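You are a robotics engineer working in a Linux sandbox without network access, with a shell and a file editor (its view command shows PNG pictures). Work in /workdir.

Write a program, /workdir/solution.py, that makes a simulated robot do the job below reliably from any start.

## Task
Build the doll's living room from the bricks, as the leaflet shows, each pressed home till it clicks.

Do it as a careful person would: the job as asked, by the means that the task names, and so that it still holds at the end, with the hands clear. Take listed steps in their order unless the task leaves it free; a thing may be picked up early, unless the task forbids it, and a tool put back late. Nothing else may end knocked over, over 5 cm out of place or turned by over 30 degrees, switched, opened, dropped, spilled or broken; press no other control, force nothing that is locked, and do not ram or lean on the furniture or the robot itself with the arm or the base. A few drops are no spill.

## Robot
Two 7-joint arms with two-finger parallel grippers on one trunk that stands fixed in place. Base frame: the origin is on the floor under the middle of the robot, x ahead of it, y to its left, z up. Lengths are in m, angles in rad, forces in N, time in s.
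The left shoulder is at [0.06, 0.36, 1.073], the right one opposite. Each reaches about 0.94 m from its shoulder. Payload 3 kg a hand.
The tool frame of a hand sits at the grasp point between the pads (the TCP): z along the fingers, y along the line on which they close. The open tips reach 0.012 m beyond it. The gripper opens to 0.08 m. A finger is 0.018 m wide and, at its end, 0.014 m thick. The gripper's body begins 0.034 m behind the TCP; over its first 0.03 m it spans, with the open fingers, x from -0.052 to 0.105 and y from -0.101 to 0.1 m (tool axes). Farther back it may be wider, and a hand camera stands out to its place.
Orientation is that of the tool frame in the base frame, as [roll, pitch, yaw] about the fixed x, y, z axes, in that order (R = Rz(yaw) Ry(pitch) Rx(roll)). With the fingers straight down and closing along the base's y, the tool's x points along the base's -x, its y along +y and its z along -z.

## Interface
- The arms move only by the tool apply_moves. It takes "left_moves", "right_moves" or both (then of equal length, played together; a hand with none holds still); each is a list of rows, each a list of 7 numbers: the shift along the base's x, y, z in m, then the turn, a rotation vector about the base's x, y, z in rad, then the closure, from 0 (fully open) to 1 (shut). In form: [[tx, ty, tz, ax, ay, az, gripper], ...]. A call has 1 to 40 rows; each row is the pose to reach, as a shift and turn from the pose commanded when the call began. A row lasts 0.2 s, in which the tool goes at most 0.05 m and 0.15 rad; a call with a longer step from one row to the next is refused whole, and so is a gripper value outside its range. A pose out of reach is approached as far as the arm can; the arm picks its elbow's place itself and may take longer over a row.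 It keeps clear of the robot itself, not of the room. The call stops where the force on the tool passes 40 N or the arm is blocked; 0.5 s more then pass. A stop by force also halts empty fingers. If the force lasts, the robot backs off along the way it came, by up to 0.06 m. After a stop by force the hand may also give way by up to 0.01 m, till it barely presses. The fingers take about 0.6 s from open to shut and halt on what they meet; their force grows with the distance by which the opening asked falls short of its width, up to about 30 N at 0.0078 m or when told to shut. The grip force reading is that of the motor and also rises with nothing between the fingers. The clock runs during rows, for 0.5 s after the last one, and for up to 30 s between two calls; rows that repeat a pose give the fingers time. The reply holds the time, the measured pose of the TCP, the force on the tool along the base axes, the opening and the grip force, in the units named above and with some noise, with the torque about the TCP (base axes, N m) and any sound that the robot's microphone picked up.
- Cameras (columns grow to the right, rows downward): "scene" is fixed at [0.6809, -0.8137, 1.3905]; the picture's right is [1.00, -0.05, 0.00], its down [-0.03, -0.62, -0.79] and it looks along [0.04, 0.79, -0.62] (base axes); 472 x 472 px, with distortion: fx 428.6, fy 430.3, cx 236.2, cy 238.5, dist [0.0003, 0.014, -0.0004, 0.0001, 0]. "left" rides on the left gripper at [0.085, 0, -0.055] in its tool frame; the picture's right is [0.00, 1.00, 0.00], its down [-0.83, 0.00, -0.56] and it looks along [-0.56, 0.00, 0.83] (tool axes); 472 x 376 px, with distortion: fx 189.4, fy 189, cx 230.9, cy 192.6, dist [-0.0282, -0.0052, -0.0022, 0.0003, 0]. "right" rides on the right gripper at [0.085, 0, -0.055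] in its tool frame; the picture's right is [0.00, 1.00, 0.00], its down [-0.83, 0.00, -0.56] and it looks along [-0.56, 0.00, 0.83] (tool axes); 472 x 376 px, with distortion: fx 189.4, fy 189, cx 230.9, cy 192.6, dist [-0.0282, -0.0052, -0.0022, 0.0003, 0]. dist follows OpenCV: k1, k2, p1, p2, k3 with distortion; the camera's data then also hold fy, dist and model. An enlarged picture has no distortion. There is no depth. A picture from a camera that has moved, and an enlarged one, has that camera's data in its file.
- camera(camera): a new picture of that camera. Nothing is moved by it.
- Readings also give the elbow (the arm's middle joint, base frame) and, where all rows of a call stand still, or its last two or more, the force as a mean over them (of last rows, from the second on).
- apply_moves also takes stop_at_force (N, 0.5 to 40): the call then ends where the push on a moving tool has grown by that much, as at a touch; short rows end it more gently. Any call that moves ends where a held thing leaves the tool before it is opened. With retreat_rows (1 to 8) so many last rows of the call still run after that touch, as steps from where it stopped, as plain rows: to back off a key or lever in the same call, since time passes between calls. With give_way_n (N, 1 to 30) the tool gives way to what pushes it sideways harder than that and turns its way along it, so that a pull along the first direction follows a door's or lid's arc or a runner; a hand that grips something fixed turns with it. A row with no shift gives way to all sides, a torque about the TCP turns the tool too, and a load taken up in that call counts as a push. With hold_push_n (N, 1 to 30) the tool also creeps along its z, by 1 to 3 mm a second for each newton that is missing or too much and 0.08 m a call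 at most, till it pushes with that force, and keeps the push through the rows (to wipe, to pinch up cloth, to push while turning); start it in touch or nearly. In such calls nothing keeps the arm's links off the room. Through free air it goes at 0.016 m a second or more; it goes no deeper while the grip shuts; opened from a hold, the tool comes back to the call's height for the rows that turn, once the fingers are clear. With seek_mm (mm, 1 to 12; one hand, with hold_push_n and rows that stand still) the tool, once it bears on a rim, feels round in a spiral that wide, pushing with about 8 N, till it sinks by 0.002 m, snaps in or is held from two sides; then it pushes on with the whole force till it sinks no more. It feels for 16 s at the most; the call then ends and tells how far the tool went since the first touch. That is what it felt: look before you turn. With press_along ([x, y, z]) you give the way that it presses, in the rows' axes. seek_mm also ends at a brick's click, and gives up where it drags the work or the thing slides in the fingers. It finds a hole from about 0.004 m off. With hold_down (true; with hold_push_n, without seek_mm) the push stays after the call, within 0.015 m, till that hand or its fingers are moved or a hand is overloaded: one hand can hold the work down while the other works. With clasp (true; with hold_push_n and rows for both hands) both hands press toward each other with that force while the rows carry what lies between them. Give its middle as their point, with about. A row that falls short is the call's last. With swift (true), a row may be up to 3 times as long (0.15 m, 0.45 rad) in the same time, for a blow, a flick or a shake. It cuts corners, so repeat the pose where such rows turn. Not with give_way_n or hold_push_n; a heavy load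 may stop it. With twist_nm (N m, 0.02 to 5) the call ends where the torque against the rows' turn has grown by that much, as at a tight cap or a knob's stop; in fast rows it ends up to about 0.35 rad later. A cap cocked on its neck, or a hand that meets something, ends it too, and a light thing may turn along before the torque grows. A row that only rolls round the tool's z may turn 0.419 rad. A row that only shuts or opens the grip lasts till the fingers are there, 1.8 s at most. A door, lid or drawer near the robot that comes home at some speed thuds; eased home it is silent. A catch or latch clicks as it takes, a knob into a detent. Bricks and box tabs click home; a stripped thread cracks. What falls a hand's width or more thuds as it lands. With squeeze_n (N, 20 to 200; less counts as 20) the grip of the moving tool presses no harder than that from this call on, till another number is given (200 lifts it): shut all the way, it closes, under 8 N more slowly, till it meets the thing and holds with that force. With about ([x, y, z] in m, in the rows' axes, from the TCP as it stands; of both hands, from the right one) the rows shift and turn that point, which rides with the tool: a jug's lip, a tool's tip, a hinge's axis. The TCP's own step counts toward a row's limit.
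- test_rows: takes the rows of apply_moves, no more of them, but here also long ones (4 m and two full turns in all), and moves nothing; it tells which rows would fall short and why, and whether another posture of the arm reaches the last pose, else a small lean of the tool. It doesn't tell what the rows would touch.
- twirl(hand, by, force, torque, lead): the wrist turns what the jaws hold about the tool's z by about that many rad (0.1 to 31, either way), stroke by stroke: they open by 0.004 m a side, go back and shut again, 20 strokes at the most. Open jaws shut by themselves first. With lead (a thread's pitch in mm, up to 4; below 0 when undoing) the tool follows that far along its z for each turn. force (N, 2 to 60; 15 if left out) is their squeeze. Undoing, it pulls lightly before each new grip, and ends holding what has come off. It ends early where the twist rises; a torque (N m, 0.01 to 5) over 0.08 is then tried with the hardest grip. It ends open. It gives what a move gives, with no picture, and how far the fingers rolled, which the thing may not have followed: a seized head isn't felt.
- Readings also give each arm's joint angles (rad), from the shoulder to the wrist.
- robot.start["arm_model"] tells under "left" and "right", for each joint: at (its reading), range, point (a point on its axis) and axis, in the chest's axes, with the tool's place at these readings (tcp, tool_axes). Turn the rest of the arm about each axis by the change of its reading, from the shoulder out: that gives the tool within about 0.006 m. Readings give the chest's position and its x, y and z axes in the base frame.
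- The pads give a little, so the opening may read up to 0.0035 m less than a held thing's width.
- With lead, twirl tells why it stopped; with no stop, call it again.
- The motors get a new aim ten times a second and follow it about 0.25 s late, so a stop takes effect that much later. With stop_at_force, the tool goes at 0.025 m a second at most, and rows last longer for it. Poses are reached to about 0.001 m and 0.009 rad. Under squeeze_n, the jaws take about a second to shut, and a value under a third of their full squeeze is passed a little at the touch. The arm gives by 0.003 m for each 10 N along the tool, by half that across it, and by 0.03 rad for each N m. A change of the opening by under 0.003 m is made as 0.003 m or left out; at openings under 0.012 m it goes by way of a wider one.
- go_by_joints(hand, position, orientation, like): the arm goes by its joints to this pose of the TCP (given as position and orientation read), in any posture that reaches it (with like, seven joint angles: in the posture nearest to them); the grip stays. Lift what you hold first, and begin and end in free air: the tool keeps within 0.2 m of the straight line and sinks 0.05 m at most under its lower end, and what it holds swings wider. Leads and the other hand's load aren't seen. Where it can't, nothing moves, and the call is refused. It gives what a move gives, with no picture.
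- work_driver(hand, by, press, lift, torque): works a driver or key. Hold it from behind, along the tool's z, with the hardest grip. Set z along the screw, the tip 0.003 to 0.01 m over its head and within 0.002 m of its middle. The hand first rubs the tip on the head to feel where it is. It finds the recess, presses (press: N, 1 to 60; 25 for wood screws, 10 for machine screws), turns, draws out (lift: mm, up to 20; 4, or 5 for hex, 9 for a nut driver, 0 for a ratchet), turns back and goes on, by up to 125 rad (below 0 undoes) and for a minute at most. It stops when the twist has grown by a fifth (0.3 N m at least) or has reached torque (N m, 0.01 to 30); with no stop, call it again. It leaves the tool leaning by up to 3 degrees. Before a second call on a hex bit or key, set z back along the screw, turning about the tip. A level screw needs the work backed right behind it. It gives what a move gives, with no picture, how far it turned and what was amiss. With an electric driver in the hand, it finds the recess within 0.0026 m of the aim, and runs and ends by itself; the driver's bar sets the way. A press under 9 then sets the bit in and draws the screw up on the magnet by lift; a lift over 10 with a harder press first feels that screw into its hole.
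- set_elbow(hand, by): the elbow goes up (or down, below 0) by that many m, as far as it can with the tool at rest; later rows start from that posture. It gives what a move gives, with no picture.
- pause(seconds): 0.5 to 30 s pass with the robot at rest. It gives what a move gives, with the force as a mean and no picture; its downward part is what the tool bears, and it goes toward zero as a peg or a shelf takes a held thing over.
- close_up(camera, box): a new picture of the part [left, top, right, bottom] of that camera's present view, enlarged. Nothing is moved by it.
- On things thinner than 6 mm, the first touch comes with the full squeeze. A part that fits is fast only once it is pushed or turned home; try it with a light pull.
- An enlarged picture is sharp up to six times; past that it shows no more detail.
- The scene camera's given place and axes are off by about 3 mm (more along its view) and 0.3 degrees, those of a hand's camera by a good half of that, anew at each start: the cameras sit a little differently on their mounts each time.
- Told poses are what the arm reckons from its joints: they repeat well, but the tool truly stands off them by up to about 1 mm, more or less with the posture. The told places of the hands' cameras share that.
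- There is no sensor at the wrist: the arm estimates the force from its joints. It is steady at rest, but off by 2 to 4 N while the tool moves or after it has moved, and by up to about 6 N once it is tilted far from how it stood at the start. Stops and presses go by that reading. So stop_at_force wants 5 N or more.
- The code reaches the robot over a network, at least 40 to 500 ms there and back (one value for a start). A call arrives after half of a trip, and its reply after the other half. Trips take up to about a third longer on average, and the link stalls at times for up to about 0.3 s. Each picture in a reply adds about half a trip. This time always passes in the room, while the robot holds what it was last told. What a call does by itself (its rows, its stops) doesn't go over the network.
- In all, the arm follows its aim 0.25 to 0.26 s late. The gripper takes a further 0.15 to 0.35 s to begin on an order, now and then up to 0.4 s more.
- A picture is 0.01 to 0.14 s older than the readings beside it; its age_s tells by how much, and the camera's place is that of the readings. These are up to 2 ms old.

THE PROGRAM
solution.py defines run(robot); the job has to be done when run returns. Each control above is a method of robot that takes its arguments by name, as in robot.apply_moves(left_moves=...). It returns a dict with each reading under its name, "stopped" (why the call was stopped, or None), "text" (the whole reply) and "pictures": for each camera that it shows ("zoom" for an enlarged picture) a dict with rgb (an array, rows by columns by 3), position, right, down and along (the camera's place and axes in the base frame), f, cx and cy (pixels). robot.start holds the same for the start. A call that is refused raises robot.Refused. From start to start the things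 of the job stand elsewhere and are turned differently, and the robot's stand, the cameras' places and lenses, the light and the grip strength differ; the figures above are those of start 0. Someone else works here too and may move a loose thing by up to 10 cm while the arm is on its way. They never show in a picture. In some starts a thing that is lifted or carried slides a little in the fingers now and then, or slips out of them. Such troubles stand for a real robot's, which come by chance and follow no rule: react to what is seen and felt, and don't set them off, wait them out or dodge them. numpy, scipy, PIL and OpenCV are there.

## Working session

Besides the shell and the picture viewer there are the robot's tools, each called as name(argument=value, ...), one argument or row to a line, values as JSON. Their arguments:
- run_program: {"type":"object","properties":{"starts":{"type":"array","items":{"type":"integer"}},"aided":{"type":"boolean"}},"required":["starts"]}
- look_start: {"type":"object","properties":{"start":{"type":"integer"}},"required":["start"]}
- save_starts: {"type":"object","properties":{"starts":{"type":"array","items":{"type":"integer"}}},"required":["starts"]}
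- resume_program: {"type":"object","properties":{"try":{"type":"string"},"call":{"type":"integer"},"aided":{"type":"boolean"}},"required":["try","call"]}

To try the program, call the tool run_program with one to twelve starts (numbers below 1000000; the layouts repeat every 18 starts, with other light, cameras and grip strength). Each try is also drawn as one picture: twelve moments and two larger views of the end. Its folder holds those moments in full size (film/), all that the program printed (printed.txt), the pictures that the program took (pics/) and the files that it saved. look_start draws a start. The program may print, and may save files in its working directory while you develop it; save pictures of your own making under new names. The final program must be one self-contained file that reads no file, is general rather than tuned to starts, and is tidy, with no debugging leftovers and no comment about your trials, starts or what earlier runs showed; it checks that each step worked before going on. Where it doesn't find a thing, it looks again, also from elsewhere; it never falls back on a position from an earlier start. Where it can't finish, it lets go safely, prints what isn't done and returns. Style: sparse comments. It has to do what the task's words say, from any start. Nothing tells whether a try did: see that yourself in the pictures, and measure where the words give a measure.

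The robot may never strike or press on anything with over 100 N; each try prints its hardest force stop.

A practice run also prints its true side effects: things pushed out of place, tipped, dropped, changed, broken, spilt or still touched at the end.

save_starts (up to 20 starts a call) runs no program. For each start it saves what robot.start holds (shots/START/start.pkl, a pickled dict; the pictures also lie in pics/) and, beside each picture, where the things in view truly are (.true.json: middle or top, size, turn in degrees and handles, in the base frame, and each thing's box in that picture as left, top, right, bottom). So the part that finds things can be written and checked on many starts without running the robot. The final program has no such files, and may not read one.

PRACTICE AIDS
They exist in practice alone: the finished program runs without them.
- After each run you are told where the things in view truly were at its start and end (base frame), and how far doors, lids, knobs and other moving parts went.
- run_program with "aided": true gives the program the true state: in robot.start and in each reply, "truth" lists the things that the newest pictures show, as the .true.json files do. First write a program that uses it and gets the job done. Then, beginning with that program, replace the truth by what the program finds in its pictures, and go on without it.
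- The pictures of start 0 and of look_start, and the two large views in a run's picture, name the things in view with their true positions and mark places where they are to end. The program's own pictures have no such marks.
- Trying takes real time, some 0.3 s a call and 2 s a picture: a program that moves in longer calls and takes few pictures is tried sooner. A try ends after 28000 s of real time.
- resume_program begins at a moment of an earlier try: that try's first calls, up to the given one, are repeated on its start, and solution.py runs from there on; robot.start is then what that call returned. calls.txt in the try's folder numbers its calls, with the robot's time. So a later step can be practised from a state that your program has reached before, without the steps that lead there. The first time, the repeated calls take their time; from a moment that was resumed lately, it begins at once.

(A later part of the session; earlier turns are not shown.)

```bash
cd /workdir && cat src/30_colour.py src/40_hand.py
```

```text
COLOURS = ("unseen", "other", "mat", "grey", "white", "beige", "red", "blue", "brown", "orange", "green", "pink")
CODE = {name: i for i, name in enumerate(COLOURS)}
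KIN = {"red": ("pink", "brown"), "pink": ("red",), "brown": ("orange", "red"), "orange": ("brown",)}
MAT_RGB = np.array([0.83, 1.0, 0.82], np.float32)
CELL = 0.001

# A loose piece; rest turns its own frame into the way it lies, and T is level, on the mat under its middle.
Piece = namedtuple("Piece", "kind T rest")
UPRIGHT = np.eye(4)


def mat_colour(view):
    pixels = view.smooth[::2, ::2].reshape(-1, 3) + 1
    red, blue = pixels[:, 0] / pixels[:, 1], pixels[:, 2] / pixels[:, 1]
    green = (red > 0.62) & (red < 0.945) & (blue > 0.55) & (blue < 0.91) & (pixels[:, 1] > 25)
    return np.median(pixels[green], 0) if green.mean() > 0.02 else None


def colour_map(view, balance):
    """The colour of each pixel by name; balance is how this camera shows the mat."""
    hue, sat, val = cv2.split(cv2.cvtColor((view.smooth + 1) / balance * MAT_RGB, cv2.COLOR_RGB2HSV))
    hue = (hue + 70) % 360 - 70
    mat = (hue > 80) & (hue < 150) & (sat > 0.115)
    val /= np.median(val[mat]) if mat.mean() > 0.02 else np.median(val)
    warm = (hue > 11.5) & (hue < 58)
    rules = (
        ("green", (hue > 117) & (hue < 165) & (sat > 0.41)),
        ("mat", mat),
        ("blue", (hue > 195) & (hue < 255) & (sat > 0.25)),
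        ("pink", (hue < -13) & (sat > 0.17)),
        ("red", (hue <= 11.5) & (sat > 0.22)),
        ("brown", warm & (hue < 31.5) & (sat > 0.24) & (val < 1.15)),
        ("orange", warm & (sat > 0.56)),
        ("beige", warm & (sat > 0.2)),
        ("grey", (sat < 0.2) & (val > 0.35)),
    )
    return np.select([hit for _, hit in rules], [CODE[name] for name, _ in rules], CODE["other"]).astype(np.uint8), val


def evidence(colours, colour):
    """How much each cell speaks for a piece of this colour; glare, shade and kindred hues count about half."""
    worth = np.full(len(COLOURS), -0.5, np.float32)
    worth[[CODE["mat"], CODE["grey"]]] = 0
    worth[[CODE[name] for name in ("unseen", "other", "white", "beige", *KIN.get(colour, ()))]] = 0.55
    worth[CODE[colour]] = 1
    return worth[colours]


def paint(canvas, corners, value):
    cv2.fillConvexPoly(canvas, cv2.convexHull(np.round(corners * 16).astype(np.int32)), value, shift=4)


def solid_corners(solid):
    return carry(solid.frame, np.array(list(itertools.product((-1, 1), (-1, 1), (0, 1)))) * [*solid.half, solid.height])


def back_to_front(parts, T, eye):
    return sorted(parts, key=lambda p: (round(p[1][2, 3], 3), -np.linalg.norm((T @ p[1])[:2, 3] - eye[:2])))


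def seen_colours(view, balance, cover):
    colours, light = colour_map(view, balance)
    for solid in cover:
        paint(colours, view.project(solid_corners(solid)), CODE["unseen"])
    return colours, light


def colour_misfit(view, colours, parts, T):
    """Share of the model's outline that the picture's colours contradict; it tells a fit that is a stud off."""
    expected = np.zeros_like(colours)
    for kind, frame in back_to_front(parts, T, view.eye):
        paint(expected, view.project(carry(T @ frame, hull_points(kind))), CODE[kind.colour])
    rim = np.ones((5, 5), np.uint8)
    within, around = cv2.erode(expected, rim) > 0, cv2.dilate(expected, rim) > 0
    wrong = (within & (colours == CODE["mat"])) | (~around & (colours == CODE["beige"]))
    wrong = cv2.morphologyEx(wrong.astype(np.uint8), cv2.MORPH_OPEN, rim) > 0
    near = ndimage.distance_transform_edt(~around) < 1.2 * PITCH / view.pixel_size(T[:3, 3])
    return (wrong & near).sum() / max((within & (colours != CODE["unseen"])).sum(), 1)


class Plan:
    """A picture's colours laid onto the plane of the mat, in cells of a millimetre."""

    def __init__(self, view, colours, light, floor, mat=None):
        self.eye, self.floor = view.eye, floor
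        ahead = view.frame[:3, :3] @ [*((view.size * [0.5, 0.4] - view.centre) / view.focal), 1]
        middle = self.eye + ahead * (floor - self.eye[2]) / ahead[2]
        span = min(0.4, 0.9 * view.size[0] * view.pixel_size(middle))
        self.origin = middle[:2] - span
        cells = np.moveaxis(np.indices((int(2 * span / CELL),) * 2), 0, -1)
        xy = self.origin + CELL * cells
        uv = view.project(np.concatenate([xy, np.full_like(xy[..., :1], floor)], -1)).astype(np.float32)
        self.colours = cv2.remap(colours, uv[..., 0], uv[..., 1], cv2.INTER_NEAREST)
        self.colours[~view.inside(uv, 1)] = CODE["unseen"]
        self.light = sample(light, uv)
        self.blind = cv2.dilate((self.colours == CODE["unseen"]).astype(np.uint8), np.ones((3, 3)), borderValue=1) > 0
        self.mark_white(self.mat_outline() if mat is None else mat)

    def cells(self, xy):
        return ((np.asarray(xy) - self.origin) / CELL)[..., ::-1]

    def cast(self, points):
        return self.cells((self.eye + (points - self.eye) * (self.floor - self.eye[2]) / (points[:, 2:] - self.eye[2]))[:, :2])

    def mat_outline(self):
        mask = cv2.morphologyEx((self.colours == CODE["mat"]).astype(np.uint8), cv2.MORPH_OPEN, np.ones((7, 7)))
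        contours = cv2.findContours(mask, cv2.RETR_EXTERNAL, cv2.CHAIN_APPROX_SIMPLE)[0]
        if not contours:
            return np.zeros((0, 2))
        return self.origin + CELL * cv2.convexHull(max(contours, key=cv2.contourArea))[:, 0, ::-1]

    def mark_white(self, mat):
        """Grey is a white piece on the mat; off it, only where it is brighter than the table around."""
        on_mat = np.zeros_like(self.colours)
        if len(mat):
            paint(on_mat, self.cells(mat), 1)
        self.on_mat = cv2.erode(on_mat, np.ones((9, 9))) > 0
        light = np.clip(self.light * 100, 0, 255).astype(np.uint8)
        bright = light > 1.2 * cv2.medianBlur(light, 81)
        self.colours[(self.colours == CODE["grey"]) & (self.on_mat | bright)] = CODE["white"]

    def sees(self, xy, margin):
        col, row = np.round(self.cells(xy)).astype(int)
        m = int(margin / CELL)
        return min(row, col) >= m and max(row, col) < len(self.blind) - m and \
            not self.blind[row - m:row + m + 1, col - m:col + m + 1].any()

    def silhouette(self, kind, T, margin=0):
        mask = np.zeros_like(self.colours)
        paint(mask, self.cast(carry(T, hull_points(kind))), 1)
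        return cv2.dilate(mask, np.ones((2 * margin + 1,) * 2)) > 0

    def erase(self, parts, T):
        """Takes out what is built, and what lies around the mat."""
        self.colours[~self.on_mat & np.isin(self.colours, (CODE["beige"], CODE["other"]))] = CODE["grey"]
        for kind, frame in parts:
            self.colours[self.silhouette(kind, T @ frame, 3) & np.isin(self.colours, (CODE[kind.colour], CODE["other"]))] = CODE["grey"]

    def blobs(self, family, least):
        mask = np.isin(self.colours, [CODE[colour] for colour in family]).astype(np.uint8)
        mask = cv2.morphologyEx(cv2.morphologyEx(mask, cv2.MORPH_CLOSE, np.ones((3, 3))), cv2.MORPH_OPEN, np.ones((5, 5)))
        marks, _ = ndimage.label(mask)
        for i, box in enumerate(ndimage.find_objects(marks), 1):
            if (marks[box] == i).sum() * CELL ** 2 > least:
                blob = np.zeros(mask.shape, bool)
                blob[box] = ndimage.binary_fill_holes(marks[box] == i)
                yield blob

    def template(self, parts, T, radius):
        """The parts at T as they would show, in a square that has T's place in its middle."""
        canvas = np.zeros((2 * radius + 1,) * 2, np.uint8)
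        casts = [(kind, self.cast(carry(T @ frame, hull_points(kind)))) for kind, frame in back_to_front(parts, T, self.eye)]
        middle = np.round(np.mean([c.mean(0) for _, c in casts[:1]], 0))
        for kind, corners in casts:
            paint(canvas, corners - middle + radius, CODE[kind.colour])
        return canvas, middle

    def match(self, blob, kind, rest):
        """Best level pose of one piece within a blob, the evidence for it, and its own size in cells."""
        rows, cols = np.nonzero(blob)
        radius = int(np.linalg.norm(half_size(kind)) / CELL) + 30
        corner = np.array([cols.min(), rows.min()])
        patch = np.pad(evidence(self.colours, kind.colour) * (blob | self.blind), radius)
        patch = patch[rows.min():rows.max() + 2 * radius + 1, cols.min():cols.max() + 2 * radius + 1]
        height = carry(rest, hull_points(kind))[:, 2].max() / 2
        ground = np.append(self.origin + CELL * np.array([rows.mean(), cols.mean()]), self.floor)
        place = ground + (self.eye - ground) * [1, 1, 0] * height / (self.eye[2] - self.floor)
        period = 180 if kind.nx != kind.ny else 1 if kind.round else 90
        best = (-np.inf,)
        for yaw in np.radians(np.arange(0, period if rest is UPRIGHT else 360, 5)):
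            canvas, middle = self.template([(kind, rest)], level(place, yaw), radius)
            _, shared, _, at = cv2.minMaxLoc(cv2.matchTemplate(patch, (canvas > 0).astype(np.float32), cv2.TM_CCORR))
            size = (canvas > 0).sum()
            if 2 * shared - size > best[0]:
                shift = CELL * (corner + at - middle)[::-1] * (1 - height / (self.eye[2] - self.floor))
                best = (2 * shared - size, level(place + [*shift, 0], yaw), shared, size)
        return best[1:]

    def pieces(self):
        blobs = self.blobs(set(COLOURS) - {"unseen", "mat", "grey"}, 3.5e-4)
        return [piece for blob in blobs if blob.sum() * CELL ** 2 < 0.02 for piece in self.explain(blob)]

    def explain(self, blob):
        """The pieces that show whole in one blob; those that touch are taken out of it one by one."""
        for _ in range(8):
            kinds = [kind for kind in LOOSE_KINDS if (self.colours[blob] == CODE[kind.colour]).sum() > 25 * kind.nx * kind.ny]
            tries = [(kind, UPRIGHT, *self.match(blob, kind, UPRIGHT)) for kind in kinds]
            tries = [t for t in tries if t[3] > 0.6 * t[4]]
            if not tries:
                return
            kind, rest, T, _, _ = max(tries, key=lambda t: 2 * t[3] - t[4])
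            taken = self.silhouette(kind, T @ rest)
            if not (taken & self.blind).any():
                yield Piece(kind, T, rest)
            blob = cv2.morphologyEx((blob & ~taken).astype(np.uint8), cv2.MORPH_OPEN, np.ones((7, 7))) > 0

    def bare_plate(self):
        """Pose of the empty plate, its height taken from how large it shows."""
        for blob in sorted(self.blobs(["beige"], 0.012), key=np.sum, reverse=True):
            (col, row), (a, b), angle = cv2.minAreaRect(np.argwhere(blob)[:, ::-1].astype(np.float32))
            if (blob & self.blind).any() or blob.sum() < 0.85 * a * b or abs(max(a, b) / min(a, b) - 1.5) > 0.15:
                continue
            scale = np.sqrt(4 * np.prod(half_size(BASE) + 0.001) / (a * b)) / CELL
            top = self.eye + scale * (np.append(self.origin + CELL * np.array([row, col]), self.floor) - self.eye)
            return level(top - [0, 0, FLAT], wrap(-np.radians(angle + 90 * (a < b)), np.pi))
        return None

    def model(self, parts):
        """Pose of the plate with what is built on it, and the share of it that the colours bear out."""
        coarse = self.colours[::2, ::2]
        beige = ndimage.uniform_filter((coarse == CODE["beige"]).astype(np.float32), 40)
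        spot = np.array(np.unravel_index(beige.argmax(), beige.shape))
        place = np.append(self.origin + 2 * CELL * spot, self.floor)
        patch = np.pad(coarse, 120)[spot[0]:spot[0] + 241, spot[1]:spot[1] + 241]
        best = (-np.inf, None)
        for yaw in np.radians(np.arange(-90, 90 if len(parts) == 1 else 270, 2.5)):
            canvas, middle = self.template(parts, level(place, yaw), 150)
            canvas = canvas[::2, ::2]
            total = sum(cv2.matchTemplate((patch == code) - (patch == CODE["mat"]).astype(np.float32),
                                          (canvas == code).astype(np.float32), cv2.TM_CCORR)
                        for code in np.unique(canvas[canvas > 0]))
            _, shared, _, at = cv2.minMaxLoc(total / (canvas > 0).sum())
            if shared > best[0]:
                shift = CELL * (2 * (spot + np.array(at)[::-1] - 45) - middle[::-1])
                best = (shared, level(place + [*shift, 0], yaw))
        return best[1], best[0]




TIP = 0.012
FULL_GAP = 0.08
LENS_AT = (0.085, 0, -0.055)
GIVE_UP, GIVE_OUT = 0.00064, 0.00013
DOWN = pose(turn=(0, np.pi, 0))


class Setback(Exception):
    """A step went wrong and has to be tried anew."""


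def hand_solids(tool, gap):
    """The fingers and the underside of the gripper's body."""
    fingers = [Solid(tool @ pose((0, side * (gap + inner + outer) / 2, z)), np.array([half, (outer - inner) / 2]), length, False)
               for side in (-1, 1) for inner, outer, z, length, half in
               ((0.0003, 0.014, -0.007, 0.019, 0.009), (0.008, 0.022, -0.02, 0.015, 0.01), (0.014, 0.03, -0.04, 0.022, 0.011))]
    return fingers + [Solid(tool @ pose((-0.01, 0, -0.064)), np.array([0.04, 0.1]), 0.03, False)]


def hand_points(tool, gap):
    faces = [carry(s.frame, at_height(grid(s.half, 0.005), s.height)) for s in hand_solids(tool, gap)[:-1]]
    body = at_height(grid((0.0785, 0.101), 0.008) + [0.0265, 0], -0.034)
    return np.vstack(faces + [carry(tool, body)])


def clearance(points, solids, floor):
    """Least distance of points, brought straight down to where they are, from the solids and the floor."""
    least = 4 * (points[:, 2].min() - floor)
    for solid in solids:
        p = (points - solid.frame[:3, 3]) @ solid.frame[:3, :3]
        beside = np.linalg.norm(p[:, :2], axis=1) - solid.half[0] if solid.round else (np.abs(p[:, :2]) - solid.half).max(1)
        least = min(least, np.maximum(beside, p[:, 2] - solid.height).min())
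    return least


def raised(T, height):
    return shifted(T, (0, 0, max(height - T[2, 3], 0)))


class Hand:
    """One arm with its gripper and camera."""

    def __init__(self, robot, name):
        self.robot, self.name = robot, name
        self.side = 1 if name == "left" else -1
        self.shoulder = np.array(robot.start["chest position"]) + [0.06, 0.36 * self.side, 0]
        self.clicks = 0
        self.skew = np.zeros(3)
        self.read(robot.start)
        self.aim, self.gap = self.pose, FULL_GAP
        self.lens = View(robot.start["pictures"][name])
        self.mount = pose(LENS_AT, turn_of(inverse(self.pose) @ self.lens.told))
        self.fix = np.eye(4)
        self.balance = mat_colour(self.lens)
        self.load = None

    def listen(self, reply):
        self.clicks += sum(line.count("click") for line in reply["text"].splitlines() if line.startswith("heard"))

    def read(self, reply):
        self.listen(reply)
        turn = Rotation.from_euler("xyz", reply[self.name + "_orientation"]).as_rotvec()
        self.pose = pose(reply[self.name + "_position"] + self.skew, turn)
        self.force = np.array(reply[self.name + "_contact_force"])
        self.opening = reply[self.name + "_opening"]

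    def here(self):
        """The measured place with the turn last asked for; chasing the measured turn makes the wrist hunt."""
        return pose(self.pose[:3, 3], turn_of(self.aim))

    def mid_heading(self, T):
        """The heading at which the last joint is in the middle of its range."""
        x, y = T[:2, 3] - self.shoulder[:2]
        return np.arctan2(y, x) - self.side * np.pi / 4

    def heading(self, T):
        return self.mid_heading(T) + wrap(yaw_of(T @ DOWN) - self.mid_heading(T))

    def slack(self, T):
        """How much farther the arm could stretch at this pose."""
        along = T[:3, 2]
        out = T[:3, 3] - 0.207 * along - self.shoulder
        across = out - (out @ along) * along
        return 0.707 - np.linalg.norm(out - 0.088 * across / np.linalg.norm(across))

    def reaches(self, T):
        return self.slack(T) > 0 and abs(self.heading(T) - self.mid_heading(T)) < 2.75

    def within_reach(self, T):
        back = np.append(self.shoulder[:2] - T[:2, 3], 0)
        return shifted(T, back / np.linalg.norm(back) * max(-1.1 * self.slack(T), 0))

    def path(self, goal, step):
        ends = np.array([[*T[:3, 3], self.heading(T), *turn_of(level((0, 0, 0), -self.heading(T)) @ T @ DOWN)]
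                         for T in (self.aim, goal)])
        way = ends[1] - ends[0]
        need = max(np.linalg.norm(way[:3]) / step, (abs(way[3]) + np.linalg.norm(way[4:])) / 0.14)
        count = int(need) + (3 if need > 1 else 1)
        pace = np.minimum(np.minimum(np.arange(count), np.arange(count)[::-1]) + 1, 2.5)
        return [level(q[:3], q[3]) @ pose(turn=q[4:]) @ DOWN for q in ends[0] + np.outer(pace.cumsum() / pace.sum(), way)]

    def play(self, poses, **options):
        rows = [[*(T[:3, 3] - self.aim[:3, 3]), *turn_of(T @ inverse(self.aim)), 1 - self.gap / FULL_GAP] for T in poses]
        reply = self.robot.apply_moves(**{self.name + "_moves": np.array(rows).tolist()}, **options)
        self.read(reply)
        self.aim = poses[-1]
        return reply["stopped"]

    def move(self, goal, step=0.04, **options):
        """Goes straight to goal; false if a touch that was asked for ended the move."""
        poses = self.path(goal, step)
        turning = np.linalg.norm(turn_of(goal @ inverse(self.aim))) > 0.02
        stopped = None
        while poses and not stopped:
            stopped, poses = self.play(poses[:20], **options), poses[20:]
        self.aim = self.pose if stopped and turning else self.here()
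        if stopped and not ("stop_at_force" in options and "asked" in stopped):
            raise Setback(stopped)
        return not stopped

    def rise(self, height):
        if self.pose[2, 3] < height - 0.005:
            self.move(raised(self.aim, height), 0.02)

    def travel(self, goal, height):
        """Goes to goal, keeping at least this high on the way across."""
        self.rise(height)
        self.move(raised(goal, height))
        if goal[2, 3] < height - 0.003:
            self.move(goal, 0.02)

    def feel(self, goal):
        """Goes slowly toward goal; true if something was touched before."""
        return not self.move(goal, 0.005, stop_at_force=7)

    def nudge(self, shift, yaw=0.0, step=0.002):
        self.move(level(self.aim[:3, 3] + shift, yaw) @ pose(turn=turn_of(self.aim)), step)

    def set_gap(self, gap):
        self.gap = min(gap, FULL_GAP)
        self.play([self.aim] * 3)
        self.aim = self.here()

    def press(self, lead, most):
        """Pushes down harder and harder till it clicks, then eases off. lead is the free way before the touch."""
        clicks, rest, start = self.clicks, self.force[2], self.aim
        out = start[:2, 3] - self.shoulder[:2]
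        give = np.append(GIVE_OUT * out / np.linalg.norm(out), GIVE_UP)
        self.play(self.path(shifted(start, (0, 0, -lead)), 0.002))
        while self.clicks == clicks and start[2, 3] - self.aim[2, 3] < 0.04:
            missing = most - (self.force[2] - rest)
            if missing < 2 or self.play(self.path(shifted(self.aim, -min(missing, 8) * give), 0.002)):
                break
        self.move(self.here(), 0.004)

    def look(self, point=None, half=0.06):
        """A picture, enlarged to this half width around point if one is given."""
        if point is None:
            reply = self.robot.camera(camera=self.name)
        else:
            seen = carry(self.lens.told @ inverse(self.pose @ self.mount), point)
            size = self.lens.size * min(half / self.lens.pixel_size(seen) / self.lens.size[0], 0.5)
            middle = np.clip(self.lens.project(seen), size, self.lens.size - size)
            reply = self.robot.close_up(camera=self.name, box=[int(v) for v in (*(middle - size), *(middle + size))])
        self.listen(reply)
        view = View(reply["pictures"][self.name if point is None else "zoom"], self.fix)
        tool = view.told @ inverse(self.mount)
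        self.skew = self.skew + tool[:3, 3] - self.pose[:3, 3]
        self.pose = tool
        self.aim = self.here()
        return view

    def cover(self):
        return hand_solids(self.pose, self.opening)
```

```bash
cd /workdir && cat src/50_scene.py
```

```text
TABLE_GUESS = 0.75
LOOK_OUTS = ((0.72, 0.26), (0.7, 0.08), (0.72, 0.44), (0.56, 0.26), (0.8, 0.3))
ON_MAT = (0.01, 0.01, 0.001, 0.003, 0.003, 0.3)
FREE = (0.01, 0.01, 0.01, 0.02, 0.02, 0.1)
IN_GRIP = (0.002, 0.005, 0.005, 0.004, 0.004, 0.05)
SLID = (0.002, 0.01, 0.01, 0.3, 0.01, 0.05)


def apart(A, B):
    return np.linalg.norm(A[:2, 3] - B[:2, 3])


def near(piece, others, within):
    return any(apart(piece.T, other.T) < within for other in others)


def alone(kind):
    return [(kind, np.eye(4))]


def block(kind, T):
    return Solid(T, half_size(kind), full_height(kind), kind.round)


class Scene:
    """What is known of the mat, the model on its plate and the loose pieces."""

    def __init__(self):
        self.floor = TABLE_GUESS
        self.plate = None
        self.parts = alone(BASE)
        self.loose = []
        self.mat = np.zeros((0, 2))

    def on_floor(self, T):
        return level((*T[:2, 3], self.floor), yaw_of(T))

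    def top(self):
        return self.floor + max([BRICK + STUD_H] + [frame[2, 3] + full_height(kind) for kind, frame in self.parts])

    def built(self, plate=None):
        return [block(kind, (self.plate if plate is None else plate) @ frame) for kind, frame in self.parts]

    def lying(self, but=None):
        return [block(piece.kind, piece.T) for piece in self.loose if piece is not but]

    def forget(self, kind, T):
        self.loose = [piece for piece in self.loose if piece.kind != kind or apart(piece.T, T) > 0.014]

    def inset(self, xy):
        """How far a point lies inside the mat's edge."""
        return cv2.pointPolygonTest(self.mat.astype(np.float32), (float(xy[0]), float(xy[1])), True)

    def over_plate(self, T):
        return (np.abs((inverse(self.plate) @ T)[:2, 3]) < half_size(BASE) + 0.008).all()

    def cover(self, hand):
        return hand.cover() + (solids_of(hand.load.kind, hand.pose @ hand.load.T) if hand.load else [])

    def colours(self, hand, view):
        if hand.balance is None:
            hand.balance = mat_colour(view)
        return seen_colours(view, 100 * MAT_RGB if hand.balance is None else hand.balance, self.cover(hand))

    def plan(self, hand, view):
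        return Plan(view, *self.colours(hand, view), self.floor, self.mat if len(self.mat) else None)

    def track_plate(self, hand, view, guess, sigma=ON_MAT, shift=0.007, yaw=0.05, least=0.6):
        """Finds the plate near guess; false if the picture's edges or colours don't bear that out."""
        rise = 0.004 * (sigma is FREE)
        T, score = fit(view, self.parts, self.on_floor(guess), sigma, (shift, shift, rise), yaw, cover=self.cover(hand))
        if score < least or colour_misfit(view, self.colours(hand, view)[0], self.parts, T) > 0.02:
            return False
        self.plate = T
        return True

    def spot_plate(self, hand, view):
        """Finds the plate anywhere in a wide picture."""
        plan = self.plan(hand, view)
        if self.plate is None:
            guess = plan.bare_plate()
            if guess is None:
                return False
            self.floor = guess[2, 3]
            if self.track_plate(hand, view, guess, FREE):
                self.floor = self.plate[2, 3]
            return self.plate is not None
        guess, share = plan.model(self.parts)
        return share > 0.3 and self.track_plate(hand, view, guess, FREE)

    def see_plate(self, hand, view):
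        return (self.plate is not None and self.track_plate(hand, view, self.plate)) or self.spot_plate(hand, view)

    def identify(self, hand, view, piece):
        """The piece as its edges show it, and how well they do."""
        kinds, tries = [kind for kind in LOOSE_KINDS if alike(kind, piece.kind)], []
        for kind in kinds:
            ray = view.eye - carry(piece.T, (0, 0, piece.kind.height))
            guess = self.on_floor(shifted(piece.T, ray * (kind.height - piece.kind.height) / ray[2]))
            yaw = np.pi / 4 if kind.nx == kind.ny else 0.3
            T, score = fit(view, alone(kind), guess, ON_MAT, (0.012, 0.012, 0), yaw, cover=hand.cover())
            if len(kinds) > 1 and not kind.studs:
                score *= blankness(view, kind, T) ** 2
            tries.append((Piece(kind, T, piece.rest), score))
        return max(tries, key=lambda t: t[1])

    def scan(self, hand, view):
        """Brings the list of loose pieces up to date from a wide picture; returns those seen sharply."""
        plan = self.plan(hand, view)
        plan.erase(self.parts, self.plate)
        sharp, vague, kept = [], [], []
        for coarse in plan.pieces():
            piece, score = self.identify(hand, view, coarse)
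            likely = self.inset(coarse.T[:2, 3]) > 0 and not self.over_plate(coarse.T)
            if score > (0.6 if likely else 0.75):
                sharp.append(piece)
            elif likely:
                vague.append(piece if score > 0.4 else coarse)
        for old in self.loose:
            if near(old, sharp, 0.02):
                continue
            if near(old, vague, 0.03) or not plan.sees(old.T[:2, 3], np.linalg.norm(half_size(old.kind)) + 0.015):
                kept.append(old)
            else:
                piece, score = self.identify(hand, view, old)
                sharp += [piece] * int(score > 0.65 and not near(piece, sharp, 0.02))
        self.loose = sharp + kept + [piece for piece in vague if not near(piece, kept, 0.03)]
        return sharp

    def widen_mat(self, hand, view):
        seen = Plan(view, *self.colours(hand, view), self.floor).mat_outline()
        if len(seen):
            self.mat = cv2.convexHull(np.vstack([self.mat, seen]).astype(np.float32))[:, 0].astype(float)

    def see_load(self, hand, view):
        """Measures how the held piece sits in the fingers; false if it isn't seen there."""
        kind = hand.load.kind
        cover = hand.cover() + self.built()
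        guess = hand.pose @ hand.load.T
        T, score = fit(view, alone(kind), guess, SLID, (0.001, 0.003, 0.002), 0.02, cover=cover)
        if score < 0.75:
            wide = fit(view, alone(kind), guess, SLID, (0.001, 0.012, 0.01), roll=0.45, cover=cover)
            T, score = max((T, score), wide, key=lambda t: t[1])
        if abs(turn_of(inverse(guess) @ T)[0]) < 0.03:
            T, score = fit(view, alone(kind), level(T[:3, 3]) @ pose(turn=turn_of(guess)), IN_GRIP, cover=cover)
        if score < 0.55:
            return False
        hand.load = hand.load._replace(T=inverse(hand.pose) @ T)
        return True

    def unseen_parts(self, hand, view):
        """The built pieces that should show in this picture and don't."""
        edges = Edges(view, self.parts, self.plate, hand.cover())
        found, due = (np.bincount(edges.owners, w, len(self.parts)) for w in (edges.agreement(self.plate), edges.weights))
        return [kind for (kind, _), a, b in zip(self.parts, found, due) if b > 20 and a < 0.35 * b]

    def see_seat(self, hand, kind, frame):
        """The pose, relative to its seat, of a piece that has been let go there; None if it isn't seen."""
        seat = self.plate @ frame
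        view = hand.look(carry(seat, (0, 0, kind.height / 2)), 0.075)
        T, score = fit(view, self.parts, self.on_floor(self.plate), ON_MAT, (0.005, 0.005, 0), 0.04,
                       cover=hand.cover() + solids_of(kind, seat))
        if score < 0.7:
            raise Setback("the base plate is not seen plainly")
        self.plate, seat = T, T @ frame
        T, score = fit(view, alone(kind), seat, (0.002, 0.002, 0.004, 0.05, 0.05, 0.05), (0.006, 0.006, 0.005), 0.05,
                       cover=hand.cover() + self.built())
        return inverse(seat) @ T if score > 0.65 else None
```

```bash
cd /workdir && cat src/60_job.py
```

```text
LEANS = np.radians([0, 12, 22, 32, 42])
SPREAD = 0.066
HOVER = STUD_H + 0.0015
ATTEMPTS = 8
Grasp = namedtuple("Grasp", "cost hand piece tool width gap final")
Load = namedtuple("Load", "kind T width")
Seating = namedtuple("Seating", "hand frame clicks")


def seat_of(kind, row, column, bricks):
    return pose(((row + (kind.nx - BASE.nx) / 2) * PITCH, ((BASE.ny - kind.ny) / 2 - column) * PITCH, FLAT + bricks * BRICK))


def tips_at(position, heading, lean=0.0):
    """The tool's pose with the lowest edge of its fingertips at the height of position."""
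    return level(np.add(position, (0, 0, TIP * np.cos(lean) + 0.009 * np.sin(lean))), heading) @ DOWN @ pose(turn=(0, lean, 0))


def grip_on(kind, lean=0.0):
    """The tool's pose in the frame of a piece that it grips across the piece's x."""
    return tips_at((0, 0, 0.0025 if kind.height == FLAT else 0.008), -np.pi / 2, lean)


def quarter_turn(quarters):
    return level((0, 0, 0), quarters * np.pi / 2)


def upright(position, heading):
    return level(position, heading) @ DOWN


class Builder:
    def __init__(self, robot):
        self.hands = [Hand(robot, "left"), Hand(robot, "right")]
        self.scene = Scene()
        self.todo = [(kind, seat_of(kind, *place)) for _, kind, *place in LEAFLET]
        self.active = None
        self.seating = None
        self.pulled = np.zeros(3)

    # Getting about

    def safe_height(self, hand):
        below = hand.pose[2, 3] - carry(hand.pose @ hand.load.T, hull_points(hand.load.kind))[:, 2].min() if hand.load else 0
        return self.scene.top() + max(below, TIP) + 0.012

    def travel(self, hand, goal, above=None):
        """Takes the hand to goal, or to so much over the safe height above it."""
        if self.active not in (None, hand):
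            self.park(self.active)
        self.active = hand
        hand.travel(goal if above is None else raised(goal, self.safe_height(hand) + above), self.safe_height(hand))

    def park(self, hand):
        hand.gap = 0 if hand.load else FULL_GAP
        hand.travel(upright((0.6, 0.42 * hand.side, self.scene.floor + 0.24), hand.heading(hand.aim)), self.safe_height(hand))

    def look_outs(self, hands):
        for (x, y), hand in itertools.product(LOOK_OUTS, hands):
            self.travel(hand, hand.within_reach(upright((x, y * hand.side, self.scene.floor + 0.23), 0)))
            yield hand, hand.look()

    def find_plate(self, sights):
        """The first of these pictures that shows the plate."""
        for hand, view in sights:
            if self.scene.see_plate(hand, view):
                return view
        raise Setback("the base plate is not to be seen")

    def take_stock(self, hand):
        """Brings plate and pieces up to date, from here if the plate shows."""
        self.scene.scan(hand, self.find_plate(itertools.chain([(hand, hand.look())], self.look_outs([hand]))))

    # Before building

    def survey(self, hand):
        view = self.find_plate(self.look_outs([hand]))
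        self.scene.widen_mat(hand, view)
        self.scene.scan(hand, view)

    def calibrate(self, hand):
        """Measures the camera's mount on the plate, from three sides and by touch."""
        scene = self.scene
        self.make_reachable(hand, *next(job for job in self.todo if job[1][1, 3] * hand.side > 0))
        cameras, sightings = [], []
        for heading in (-np.pi, -np.pi / 2, 0):
            place = scene.plate[:3, 3] + (-0.01, 0.02 * hand.side, 0.12)
            self.travel(hand, hand.within_reach(upright(place, heading * hand.side)))
            view = hand.look(scene.plate[:3, 3], 0.13)
            if not scene.track_plate(hand, view, scene.plate, FREE):
                raise Setback("the base plate has moved")
            cameras.append(view.told)
            sightings.append(inverse(view.frame) @ scene.plate)
        _, spot = self.contact([hand], np.zeros(3))
        floor = scene.plate[2, 3] + self.touch_studs(hand, level(scene.plate[:3, 3], yaw_of(scene.plate)) @ spot)
        hand.rise(self.safe_height(hand))
        fix, misfit = solve_mount(cameras, sightings, floor)
        if misfit > 3.5:
            raise Setback("the views of the base plate disagree")
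        hand.fix, scene.floor = fix, floor

    # Sliding the plate

    def serves(self, plate, hand, kind, seat):
        """Whether this hand can press the piece home with the plate there."""
        return hand.slack(plate @ seat @ grip_on(kind)) > 0 and self.scene.inset((plate @ seat)[:2, 3]) > 0.016

    def likely_hand(self, kind, seat):
        sides = {np.sign(p.T[1, 3] - self.scene.plate[1, 3]) for p in self.scene.loose if p.kind == kind}
        side = sides.pop() if len(sides) == 1 else np.sign(seat[1, 3])
        return self.hands[0 if side > 0 else 1]

    def in_the_way(self, shift):
        """The loose pieces that the plate would come too near on this slide."""
        rim = carry(self.scene.plate, at_height(grid(half_size(BASE), 0.008), 0))
        swept = np.vstack([rim + share * shift for share in (0.5, 1)])
        return [piece for piece, solid in zip(self.scene.loose, self.scene.lying())
                if clearance(swept, [solid], -1) < np.clip(clearance(rim, [solid], -1) - 0.002, 0.004, 0.012)]

    def make_reachable(self, hand, kind, seat):
        """Slides the plate, if it has to, to where this piece and as many of the next as can be are in reach."""
        scene = self.scene
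        jobs = [(hand, kind, seat)] + [(self.likely_hand(*job), *job) for job in self.todo[1:]]

        def worth(shift):
            corners = [shifted(scene.plate, shift + 0.004 * np.array(d)) for d in ((1, 1, 0), (1, -1, 0), (-1, 0, 0))]
            served = itertools.takewhile(lambda job: all(self.serves(plate, *job) for plate in corners), jobs)
            return len(list(served)) - 20 * np.linalg.norm(shift + self.pulled)

        for _ in range(5):
            if self.serves(scene.plate, hand, kind, seat):
                return
            shifts = [s for s in grid((0.22, 0.15, 0), 0.01) if self.serves(shifted(scene.plate, s), hand, kind, seat)
                      and scene.inset((scene.plate[:3, 3] + s)[:2]) > 0.022]
            if not shifts:
                break
            shift = next((s for s in sorted(shifts, key=worth, reverse=True) if not self.in_the_way(s)), None)
            if shift is None:
                self.clear_away(self.in_the_way(min(shifts, key=np.linalg.norm)))
            else:
                self.slide_plate(shift)
        raise Setback("the base plate can't be brought within reach")

    def contact(self, hands, shift):
        """A hand and its pose, in the plate's frame, with the spread fingers on free studs and able to follow shift."""
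        scene, options = self.scene, []
        for hand, along, across, heading, lean in itertools.product(
                hands, spread(0.032, 0.032), spread(0.048, PITCH), (0, np.pi), LEANS[:-1]):
            spot = tips_at((along, across, full_height(BASE)), heading, lean)
            tool = scene.on_floor(scene.plate) @ spot
            if all(hand.reaches(T) and scene.inset(T[:2, 3]) > 0.016 for T in (tool, shifted(tool, shift))):
                turn = abs(hand.heading(tool) - hand.heading(hand.pose))
                options.append((20 * abs(across) + 40 * abs(along) + 12 * lean + 0.1 * turn + 0.5 * (hand is not self.active), hand, spot))
        for _, hand, spot in sorted(options, key=lambda option: option[0]):
            points = hand_points(scene.on_floor(scene.plate) @ spot, SPREAD)
            if clearance(points, scene.built()[1:] + scene.lying(), -1) > 0.004:
                return hand, spot
        raise Setback("the base plate is out of reach")

    def touch_studs(self, hand, tool):
        """Sets the spread fingers on the plate's studs; returns how much higher than expected they are felt."""
        hand.gap = SPREAD
        self.travel(hand, tool, 0)
        if not hand.feel(shifted(tool, (0, 0, -0.009))) or abs(hand.pose[2, 3] - tool[2, 3]) > 0.007:
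            raise Setback("the base plate is not felt where it was seen")
        return hand.pose[2, 3] - tool[2, 3] - 0.0003

    def slide_plate(self, shift):
        scene = self.scene
        hand, spot = self.contact(self.hands, shift)
        goal = shifted(scene.plate, shift)
        self.watch_plate(hand, spot)
        shift = (goal - scene.plate)[:3, 3] * (1, 1, 0)
        self.touch_studs(hand, scene.on_floor(scene.plate) @ spot)
        hand.move(shifted(hand.aim, shift), 0.008, hold_push_n=6, press_along=[0, 0, -1])
        hand.rise(self.safe_height(hand))
        scene.plate = goal
        self.pulled += shift
        self.watch_plate(hand, spot)

    def watch_plate(self, hand, spot):
        """Finds the plate from above a spot on it."""
        expected = self.scene.plate
        hand.gap = SPREAD
        self.travel(hand, self.scene.on_floor(expected) @ spot, 0.03)
        self.take_stock(hand)
        if apart(expected, self.scene.plate) > 0.015:
            raise Setback("the base plate has moved")

    # Fetching a piece

    def best_grasp(self, hand, piece):
        kind, others = piece.kind, self.scene.built() + self.scene.lying(but=piece)
        others = [solid for solid in others if apart(solid.frame, piece.T) < 0.3]
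        grasps = []
        for quarters, lean, spare in itertools.product(range(4), LEANS, (0.008, 0.004)):
            T = level(piece.T[:3, 3], yaw_of(piece.T)) @ quarter_turn(quarters)
            tool, width = T @ grip_on(kind, lean), 2 * half_size(kind)[quarters % 2]
            if width + 2 * spare > FULL_GAP or not hand.reaches(tool):
                continue
            room = clearance(hand_points(tool, width + 2 * spare), others, self.scene.floor)
            if room > 0.001:
                square = quarters % 2 == 0 or kind.nx == kind.ny
                final = square and lean == 0
                cost = (3 * (not final) + 2 * lean + 150 * (0.008 - spare) + 300 * max(0.004 - room, 0)
                        + 0.1 * abs(hand.heading(tool) + hand.side * np.pi / 2) + 0.05 * abs(hand.heading(tool) - hand.heading(hand.pose)))
                grasps.append(Grasp(cost, hand, piece._replace(T=T if square else piece.T), tool, width, width + 2 * spare, final))
        return min(grasps, key=lambda grasp: grasp.cost, default=None)

    def grasps(self, pieces):
        return list(filter(None, (self.best_grasp(hand, piece) for piece in pieces for hand in self.hands)))

    def choose(self, kind, seat):
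        """The handiest grasp of a piece of this kind, looking around if none is known."""
        scene, sights = self.scene, self.look_outs(self.hands)

        def cost(grasp):
            across = grasp.hand.side * (grasp.tool[1, 3] - scene.plate[1, 3]) < 0
            return (grasp.cost + 20 * (grasp.piece.kind != kind) + 6 * (grasp.hand.side * seat[1, 3] < 0) + 4 * across
                    + apart(grasp.tool, scene.plate))

        while True:
            known = [piece for piece in scene.loose if alike(piece.kind, kind)]
            grasps = self.grasps(known)
            if grasps:
                return min(grasps, key=cost)
            hand, view = next(sights, (None, None))
            if hand is None:
                break
            scene.widen_mat(hand, view)
            scene.see_plate(hand, view)
            scene.scan(hand, view)
        if known:
            self.clear_away([piece for piece in scene.loose if piece.kind != kind and near(piece, known, 0.08)])
        raise Setback(f"no {kind.name} is to be had")

    def pick(self, kind, grasp):
        """Looks again from close above, then takes the piece; returns the grasp as it was made."""
        hand, scene = grasp.hand, self.scene
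        for height in (0.055, 0.08, 0.04, 0.1):
            hand.gap = grasp.gap
            self.travel(hand, shifted(grasp.tool, (0, 0, height)), 0)
            sharp = scene.scan(hand, hand.look())
            there = [piece for piece in scene.loose if piece.kind == kind and apart(piece.T, grasp.piece.T) < 0.02]
            if not there:
                break
            if near(there[0], sharp, 0.001):
                grasp = self.best_grasp(hand, there[0])
                if grasp is None:
                    raise Setback(f"the {kind.name} can't be gripped")
                if np.linalg.norm(turn_of(grasp.tool @ inverse(hand.pose))) < 0.35:
                    self.take(grasp)
                    scene.forget(kind, grasp.piece.T)
                    return grasp
        scene.forget(kind, grasp.piece.T)
        raise Setback(f"the {kind.name} is no longer there")

    def take(self, grasp):
        hand = grasp.hand
        hand.gap = grasp.gap
        hand.move(raised(grasp.tool, grasp.piece.T[2, 3] + BRICK + STUD_H + TIP + 0.008), 0.02)
        if hand.feel(grasp.tool):
            raise Setback("the fingers met something on the way down")
        self.grip(hand, Load(grasp.piece.kind, inverse(grasp.tool) @ grasp.piece.T, grasp.width))

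    def grip(self, hand, load):
        gap = hand.gap
        hand.set_gap(0)
        if not -0.004 < hand.opening - load.width < 0.002:
            hand.set_gap(gap)
            raise Setback(f"the grip on the {load.kind.name} missed")
        hand.load = load

    def release(self, hand):
        hand.set_gap(hand.load.width + 0.008)
        hand.load = None

    def free_spot(self, hand):
        """A place on the mat near the hand where its load can be put down and taken up again upright."""
        scene, (kind, held, width) = self.scene, hand.load
        now = scene.on_floor(hand.pose @ held)
        others = scene.built() + scene.lying()
        radius = np.linalg.norm(half_size(kind))
        rim = at_height(np.vstack([outline(kind), outline(kind) / 2 + np.roll(outline(kind), 1, 0) / 2, [(0, 0)]]), 0)
        for room, offset in itertools.product((0.03, 0.02, 0.008), sorted(grid((0.36, 0.36, 0), 0.012), key=np.linalg.norm)):
            T = shifted(now, offset)
            if scene.inset(T[:2, 3]) < radius or hand.slack(T @ grip_on(kind)) < 0.01 or not hand.reaches(T @ inverse(held)):
                continue
            points = carry(T, rim)
            if (clearance(points, others, -1) > room and clearance(points, scene.built(), -1) > 2.5 * room
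                    and clearance(hand_points(T @ inverse(held), width + 0.01), others, -1) > 0.004):
                return T
        raise Setback("there is no free place on the mat")

    def put_down(self, hand):
        for _ in range(3):
            self.travel(hand, self.free_spot(hand) @ inverse(hand.load.T), 0.02)
            view = hand.look()
            self.scene.see_load(hand, view)
            self.scene.scan(hand, view)
            T = self.free_spot(hand)
            if apart(T, hand.pose @ hand.load.T) < 0.03:
                break
        kind, tool = hand.load.kind, T @ inverse(hand.load.T)
        self.travel(hand, tool, 0)
        hand.feel(shifted(tool, (0, 0, -0.002)))
        self.release(hand)
        self.scene.loose.append(Piece(kind, T, UPRIGHT))
        hand.rise(self.safe_height(hand))

    def clear_away(self, pieces):
        """Carries one of these pieces to a free place."""
        grasp = min(self.grasps(pieces), key=lambda grasp: grasp.cost, default=None)
        if grasp is None:
            raise Setback("what is in the way can't be gripped")
        self.pick(grasp.piece.kind, grasp)
        self.put_down(grasp.hand)

    def fetch(self, kind, seat):
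        """Returns a hand that holds the piece upright and can reach its seat."""
        for _ in range(4):
            grasp = self.choose(kind, seat)
            if grasp.final:
                self.make_reachable(grasp.hand, kind, seat)
            if self.pick(kind, grasp).final and grasp.final:
                return grasp.hand
            self.put_down(grasp.hand)
        raise Setback(f"the {kind.name} can't be gripped upright")

    # Pressing it home

    def way_round(self, hand, seat):
        """Of the turns that look the same, the one with room for the fingers and the camera on the hand's own side."""
        kind, held, width = hand.load
        options = []
        for quarters in range(0, 4, 1 if kind.nx == kind.ny else 2):
            turned = seat @ quarter_turn(quarters)
            tool = self.scene.plate @ shifted(turned, (0, 0, STUD_H)) @ inverse(held)
            room = clearance(hand_points(tool, width + 0.008), self.scene.built() + self.scene.lying(), -1)
            turn = abs(hand.heading(tool) + hand.side * np.pi / 2)
            options.append((turn + 10 * (room < 0.001) + 20 * (not hand.reaches(tool)), turned))
        return min(options, key=lambda option: option[0])[1]

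    def aside(self, kind, seat):
        """A small shift that keeps a piece off its neighbours on the way down."""
        shift = np.zeros(3)
        for other, frame in self.scene.parts:
            between = seat[:3, 3] - frame[:3, 3]
            gaps = np.abs(between[:2]) - half_size(kind) - half_size(other)
            if abs(between[2]) < 0.001 and gaps.min() < -0.002 < gaps.max() < 0.002:
                shift[gaps.argmax()] = 0.0018 * np.sign(between[gaps.argmax()])
        return shift

    def hovering(self, hand, frame, aside=(0, 0, 0)):
        return self.scene.plate @ shifted(frame, np.add(aside, (0, 0, HOVER))) @ inverse(hand.load.T)

    def check_load(self, hand, view):
        kind = hand.load.kind
        if not self.scene.see_load(hand, view):
            raise Setback(f"the {kind.name} is not seen in the fingers")
        slid = grip_on(kind) @ hand.load.T
        if abs(slid[1, 3]) > 0.007 or abs(slid[2, 3]) > 0.0013 + 0.2 * kind.height or tilt_of(slid) > 0.12:
            raise Setback(f"the {kind.name} has slid in the fingers")

    def bring(self, hand, seat):
        """Carries the piece to just over its studs; returns the seat, turned as the piece will go on."""
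        scene, kind = self.scene, hand.load.kind
        frame, aside = self.way_round(hand, seat), self.aside(kind, seat)
        self.travel(hand, self.hovering(hand, frame, aside), 0)
        view, expected = hand.look(), scene.plate
        self.check_load(hand, view)
        if not scene.see_plate(hand, view) or apart(expected, scene.plate) > 0.008:
            raise Setback("the base plate has moved")
        self.travel(hand, self.hovering(hand, frame, aside), 0)
        if hand.feel(self.hovering(hand, frame, aside)):
            raise Setback(f"the {kind.name} met something on the way down")
        return frame

    def line_up(self, hand, frame):
        """Sets the piece square over its studs by close pictures; returns how high it then hangs."""
        scene, kind = self.scene, hand.load.kind
        for allowed in np.linspace(0.0004, 0.0011, 10):
            view = hand.look(carry(hand.pose @ hand.load.T, (0, 0, kind.height / 2)), 0.07)
            self.check_load(hand, view)
            if not scene.track_plate(hand, view, scene.plate, shift=0.003, yaw=0.02, least=0.75):
                raise Setback("the base plate is not seen plainly")
            seat = scene.plate @ frame
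            off = inverse(seat) @ hand.pose @ hand.load.T
            askew = abs(yaw_of(off)) > 0.006 + allowed / 0.1
            if tilt_of(off) > 0.035:
                hand.move(shifted(self.hovering(hand, frame), (0, 0, 0.001)), 0.002)
            elif askew or np.linalg.norm(off[:2, 3]) > allowed:
                shift = (0, 0, HOVER) - off[:3, 3]
                hand.nudge(seat[:3, :3] @ (shift * (1, 1, abs(shift[2]) > 0.0009)), -yaw_of(off) * askew)
            else:
                return off[2, 3]
        raise Setback(f"the {kind.name} can't be lined up")

    def set_on(self, hand, seat):
        frame = self.bring(hand, seat)
        height = self.line_up(hand, frame)
        self.seating = Seating(hand, frame, hand.clicks)
        # Under a tile the fingertips come down on the studs beside it, so it is pressed home from on top.
        hand.press(height - 0.0028, 35 if hand.load.kind.studs else 18)
        self.release(hand)

    def inspect(self, hand, kind, frame):
        """The pose of the piece relative to its seat, or None if it isn't seen there from two sides."""
        for turn, height in ((0, 0.03), (0.7, 0.05)):
            tool = self.scene.plate @ frame @ level((0, 0, height), turn * hand.side) @ grip_on(kind)
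            hand.rise(tool[2, 3])
            hand.gap = max(hand.gap, 0.04)
            if apart(tool, hand.pose) > 0.02 or turn:
                self.travel(hand, tool)
            elif hand.opening < 0.01:
                hand.set_gap(hand.gap)
            off = self.scene.see_seat(hand, kind, frame)
            if off is not None:
                return off
        return None

    def press_top(self, hand, kind, frame):
        hand.set_gap(0)
        hand.move(self.scene.plate @ frame @ tips_at((0, 0, full_height(kind) + 0.007), -np.pi / 2), 0.01)
        hand.press(0.004, 38)

    def take_off(self, hand, kind, T):
        width = 2 * half_size(kind)[0]
        tool = level(T[:3, 3], yaw_of(T)) @ grip_on(kind)
        hand.gap = width + 0.008
        hand.move(raised(tool, hand.pose[2, 3]), 0.01)
        hand.feel(tool)
        self.grip(hand, Load(kind, inverse(hand.pose) @ T, width))

    def make_fast(self, kind, seat):
        """Sees that the piece that was set on is home, presses it on top if not, and takes it off if it sits wrong."""
        hand, frame, clicks = self.seating
        for presses_left in (2, 1, 0):
            off = self.inspect(hand, kind, frame)
            centred = off is not None and np.linalg.norm(off[:2, 3]) < 0.0016
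            sunk = centred and off[2, 3] < 0.0012
            if not (centred and presses_left) or (sunk and hand.clicks > clicks):
                break
            self.press_top(hand, kind, frame)
        if hand.clicks == clicks and not sunk:
            if off is not None:
                self.take_off(hand, kind, self.scene.plate @ frame @ off)
            self.seating = None
            raise Setback(f"the {kind.name} did not go home")
        self.seating = None
        self.scene.parts.append((kind, seat))

    def add(self, kind, seat):
        if self.seating is None:
            self.set_on(self.fetch(kind, seat), seat)
        self.make_fast(kind, seat)

    # The whole job

    def recover(self):
        """Gets clear, looks at how things stand and empties the hand."""
        hand = self.active
        if hand.load and (self.seating or hand.opening < hand.load.width - 0.005):
            self.release(hand)
        hand.rise(self.safe_height(hand))
        hand.move(hand.within_reach(raised(hand.aim, self.scene.floor + 0.15)), 0.02)
        if len(self.scene.mat):
            self.take_stock(hand)
        if hand.load:
            self.put_down(hand)

    def persist(self, step, *arguments):
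        """Does a step, starting it anew after each setback."""
        for attempt in range(1, ATTEMPTS + 1):
            try:
                if attempt > 1:
                    self.recover()
                return step(*arguments)
            except Setback as setback:
                if attempt == ATTEMPTS:
                    raise
                print("trying again:", setback)

    def check_model(self):
        scene, hand = self.scene, self.active
        hand.gap = FULL_GAP
        self.travel(hand, hand.within_reach(upright(scene.plate[:3, 3] + (-0.01, 0, 0.14), 0)))
        view = hand.look(scene.plate[:3, 3], 0.13)
        if not scene.track_plate(hand, view, scene.plate):
            raise Setback("the model is not seen where it was built")
        for kind in scene.unseen_parts(hand, view):
            print("not seen in its place:", kind.name)

    def build(self):
        for hand in self.hands:
            self.park(hand)
        for step, hand in itertools.product((self.survey, self.calibrate), self.hands):
            self.persist(step, hand)
        while self.todo:
            self.persist(self.add, *self.todo[0])
            self.todo.pop(0)
        if np.linalg.norm(self.pulled) > 0.035 and not self.in_the_way(-self.pulled):
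            with contextlib.suppress(Setback):
                self.slide_plate(-self.pulled)
        self.persist(self.check_model)

    def withdraw(self):
        """Leaves the hands empty and clear, as far as that can be done."""
        for hand in self.hands:
            for step in ([self.recover] if hand.load else []) + [functools.partial(self.park, hand)]:
                try:
                    step()
                except (Setback, hand.robot.Refused) as trouble:
                    print("while withdrawing:", trouble)


def run(robot):
    builder = Builder(robot)
    try:
        builder.build()
    except (Setback, robot.Refused) as trouble:
        print("stopped:", trouble)
    finally:
        builder.withdraw()
    if builder.todo:
        print(f"not built: the last {len(builder.todo)} pieces of the leaflet, from the {builder.todo[0][0].name} on")
    else:
        print("the living room is built")
```

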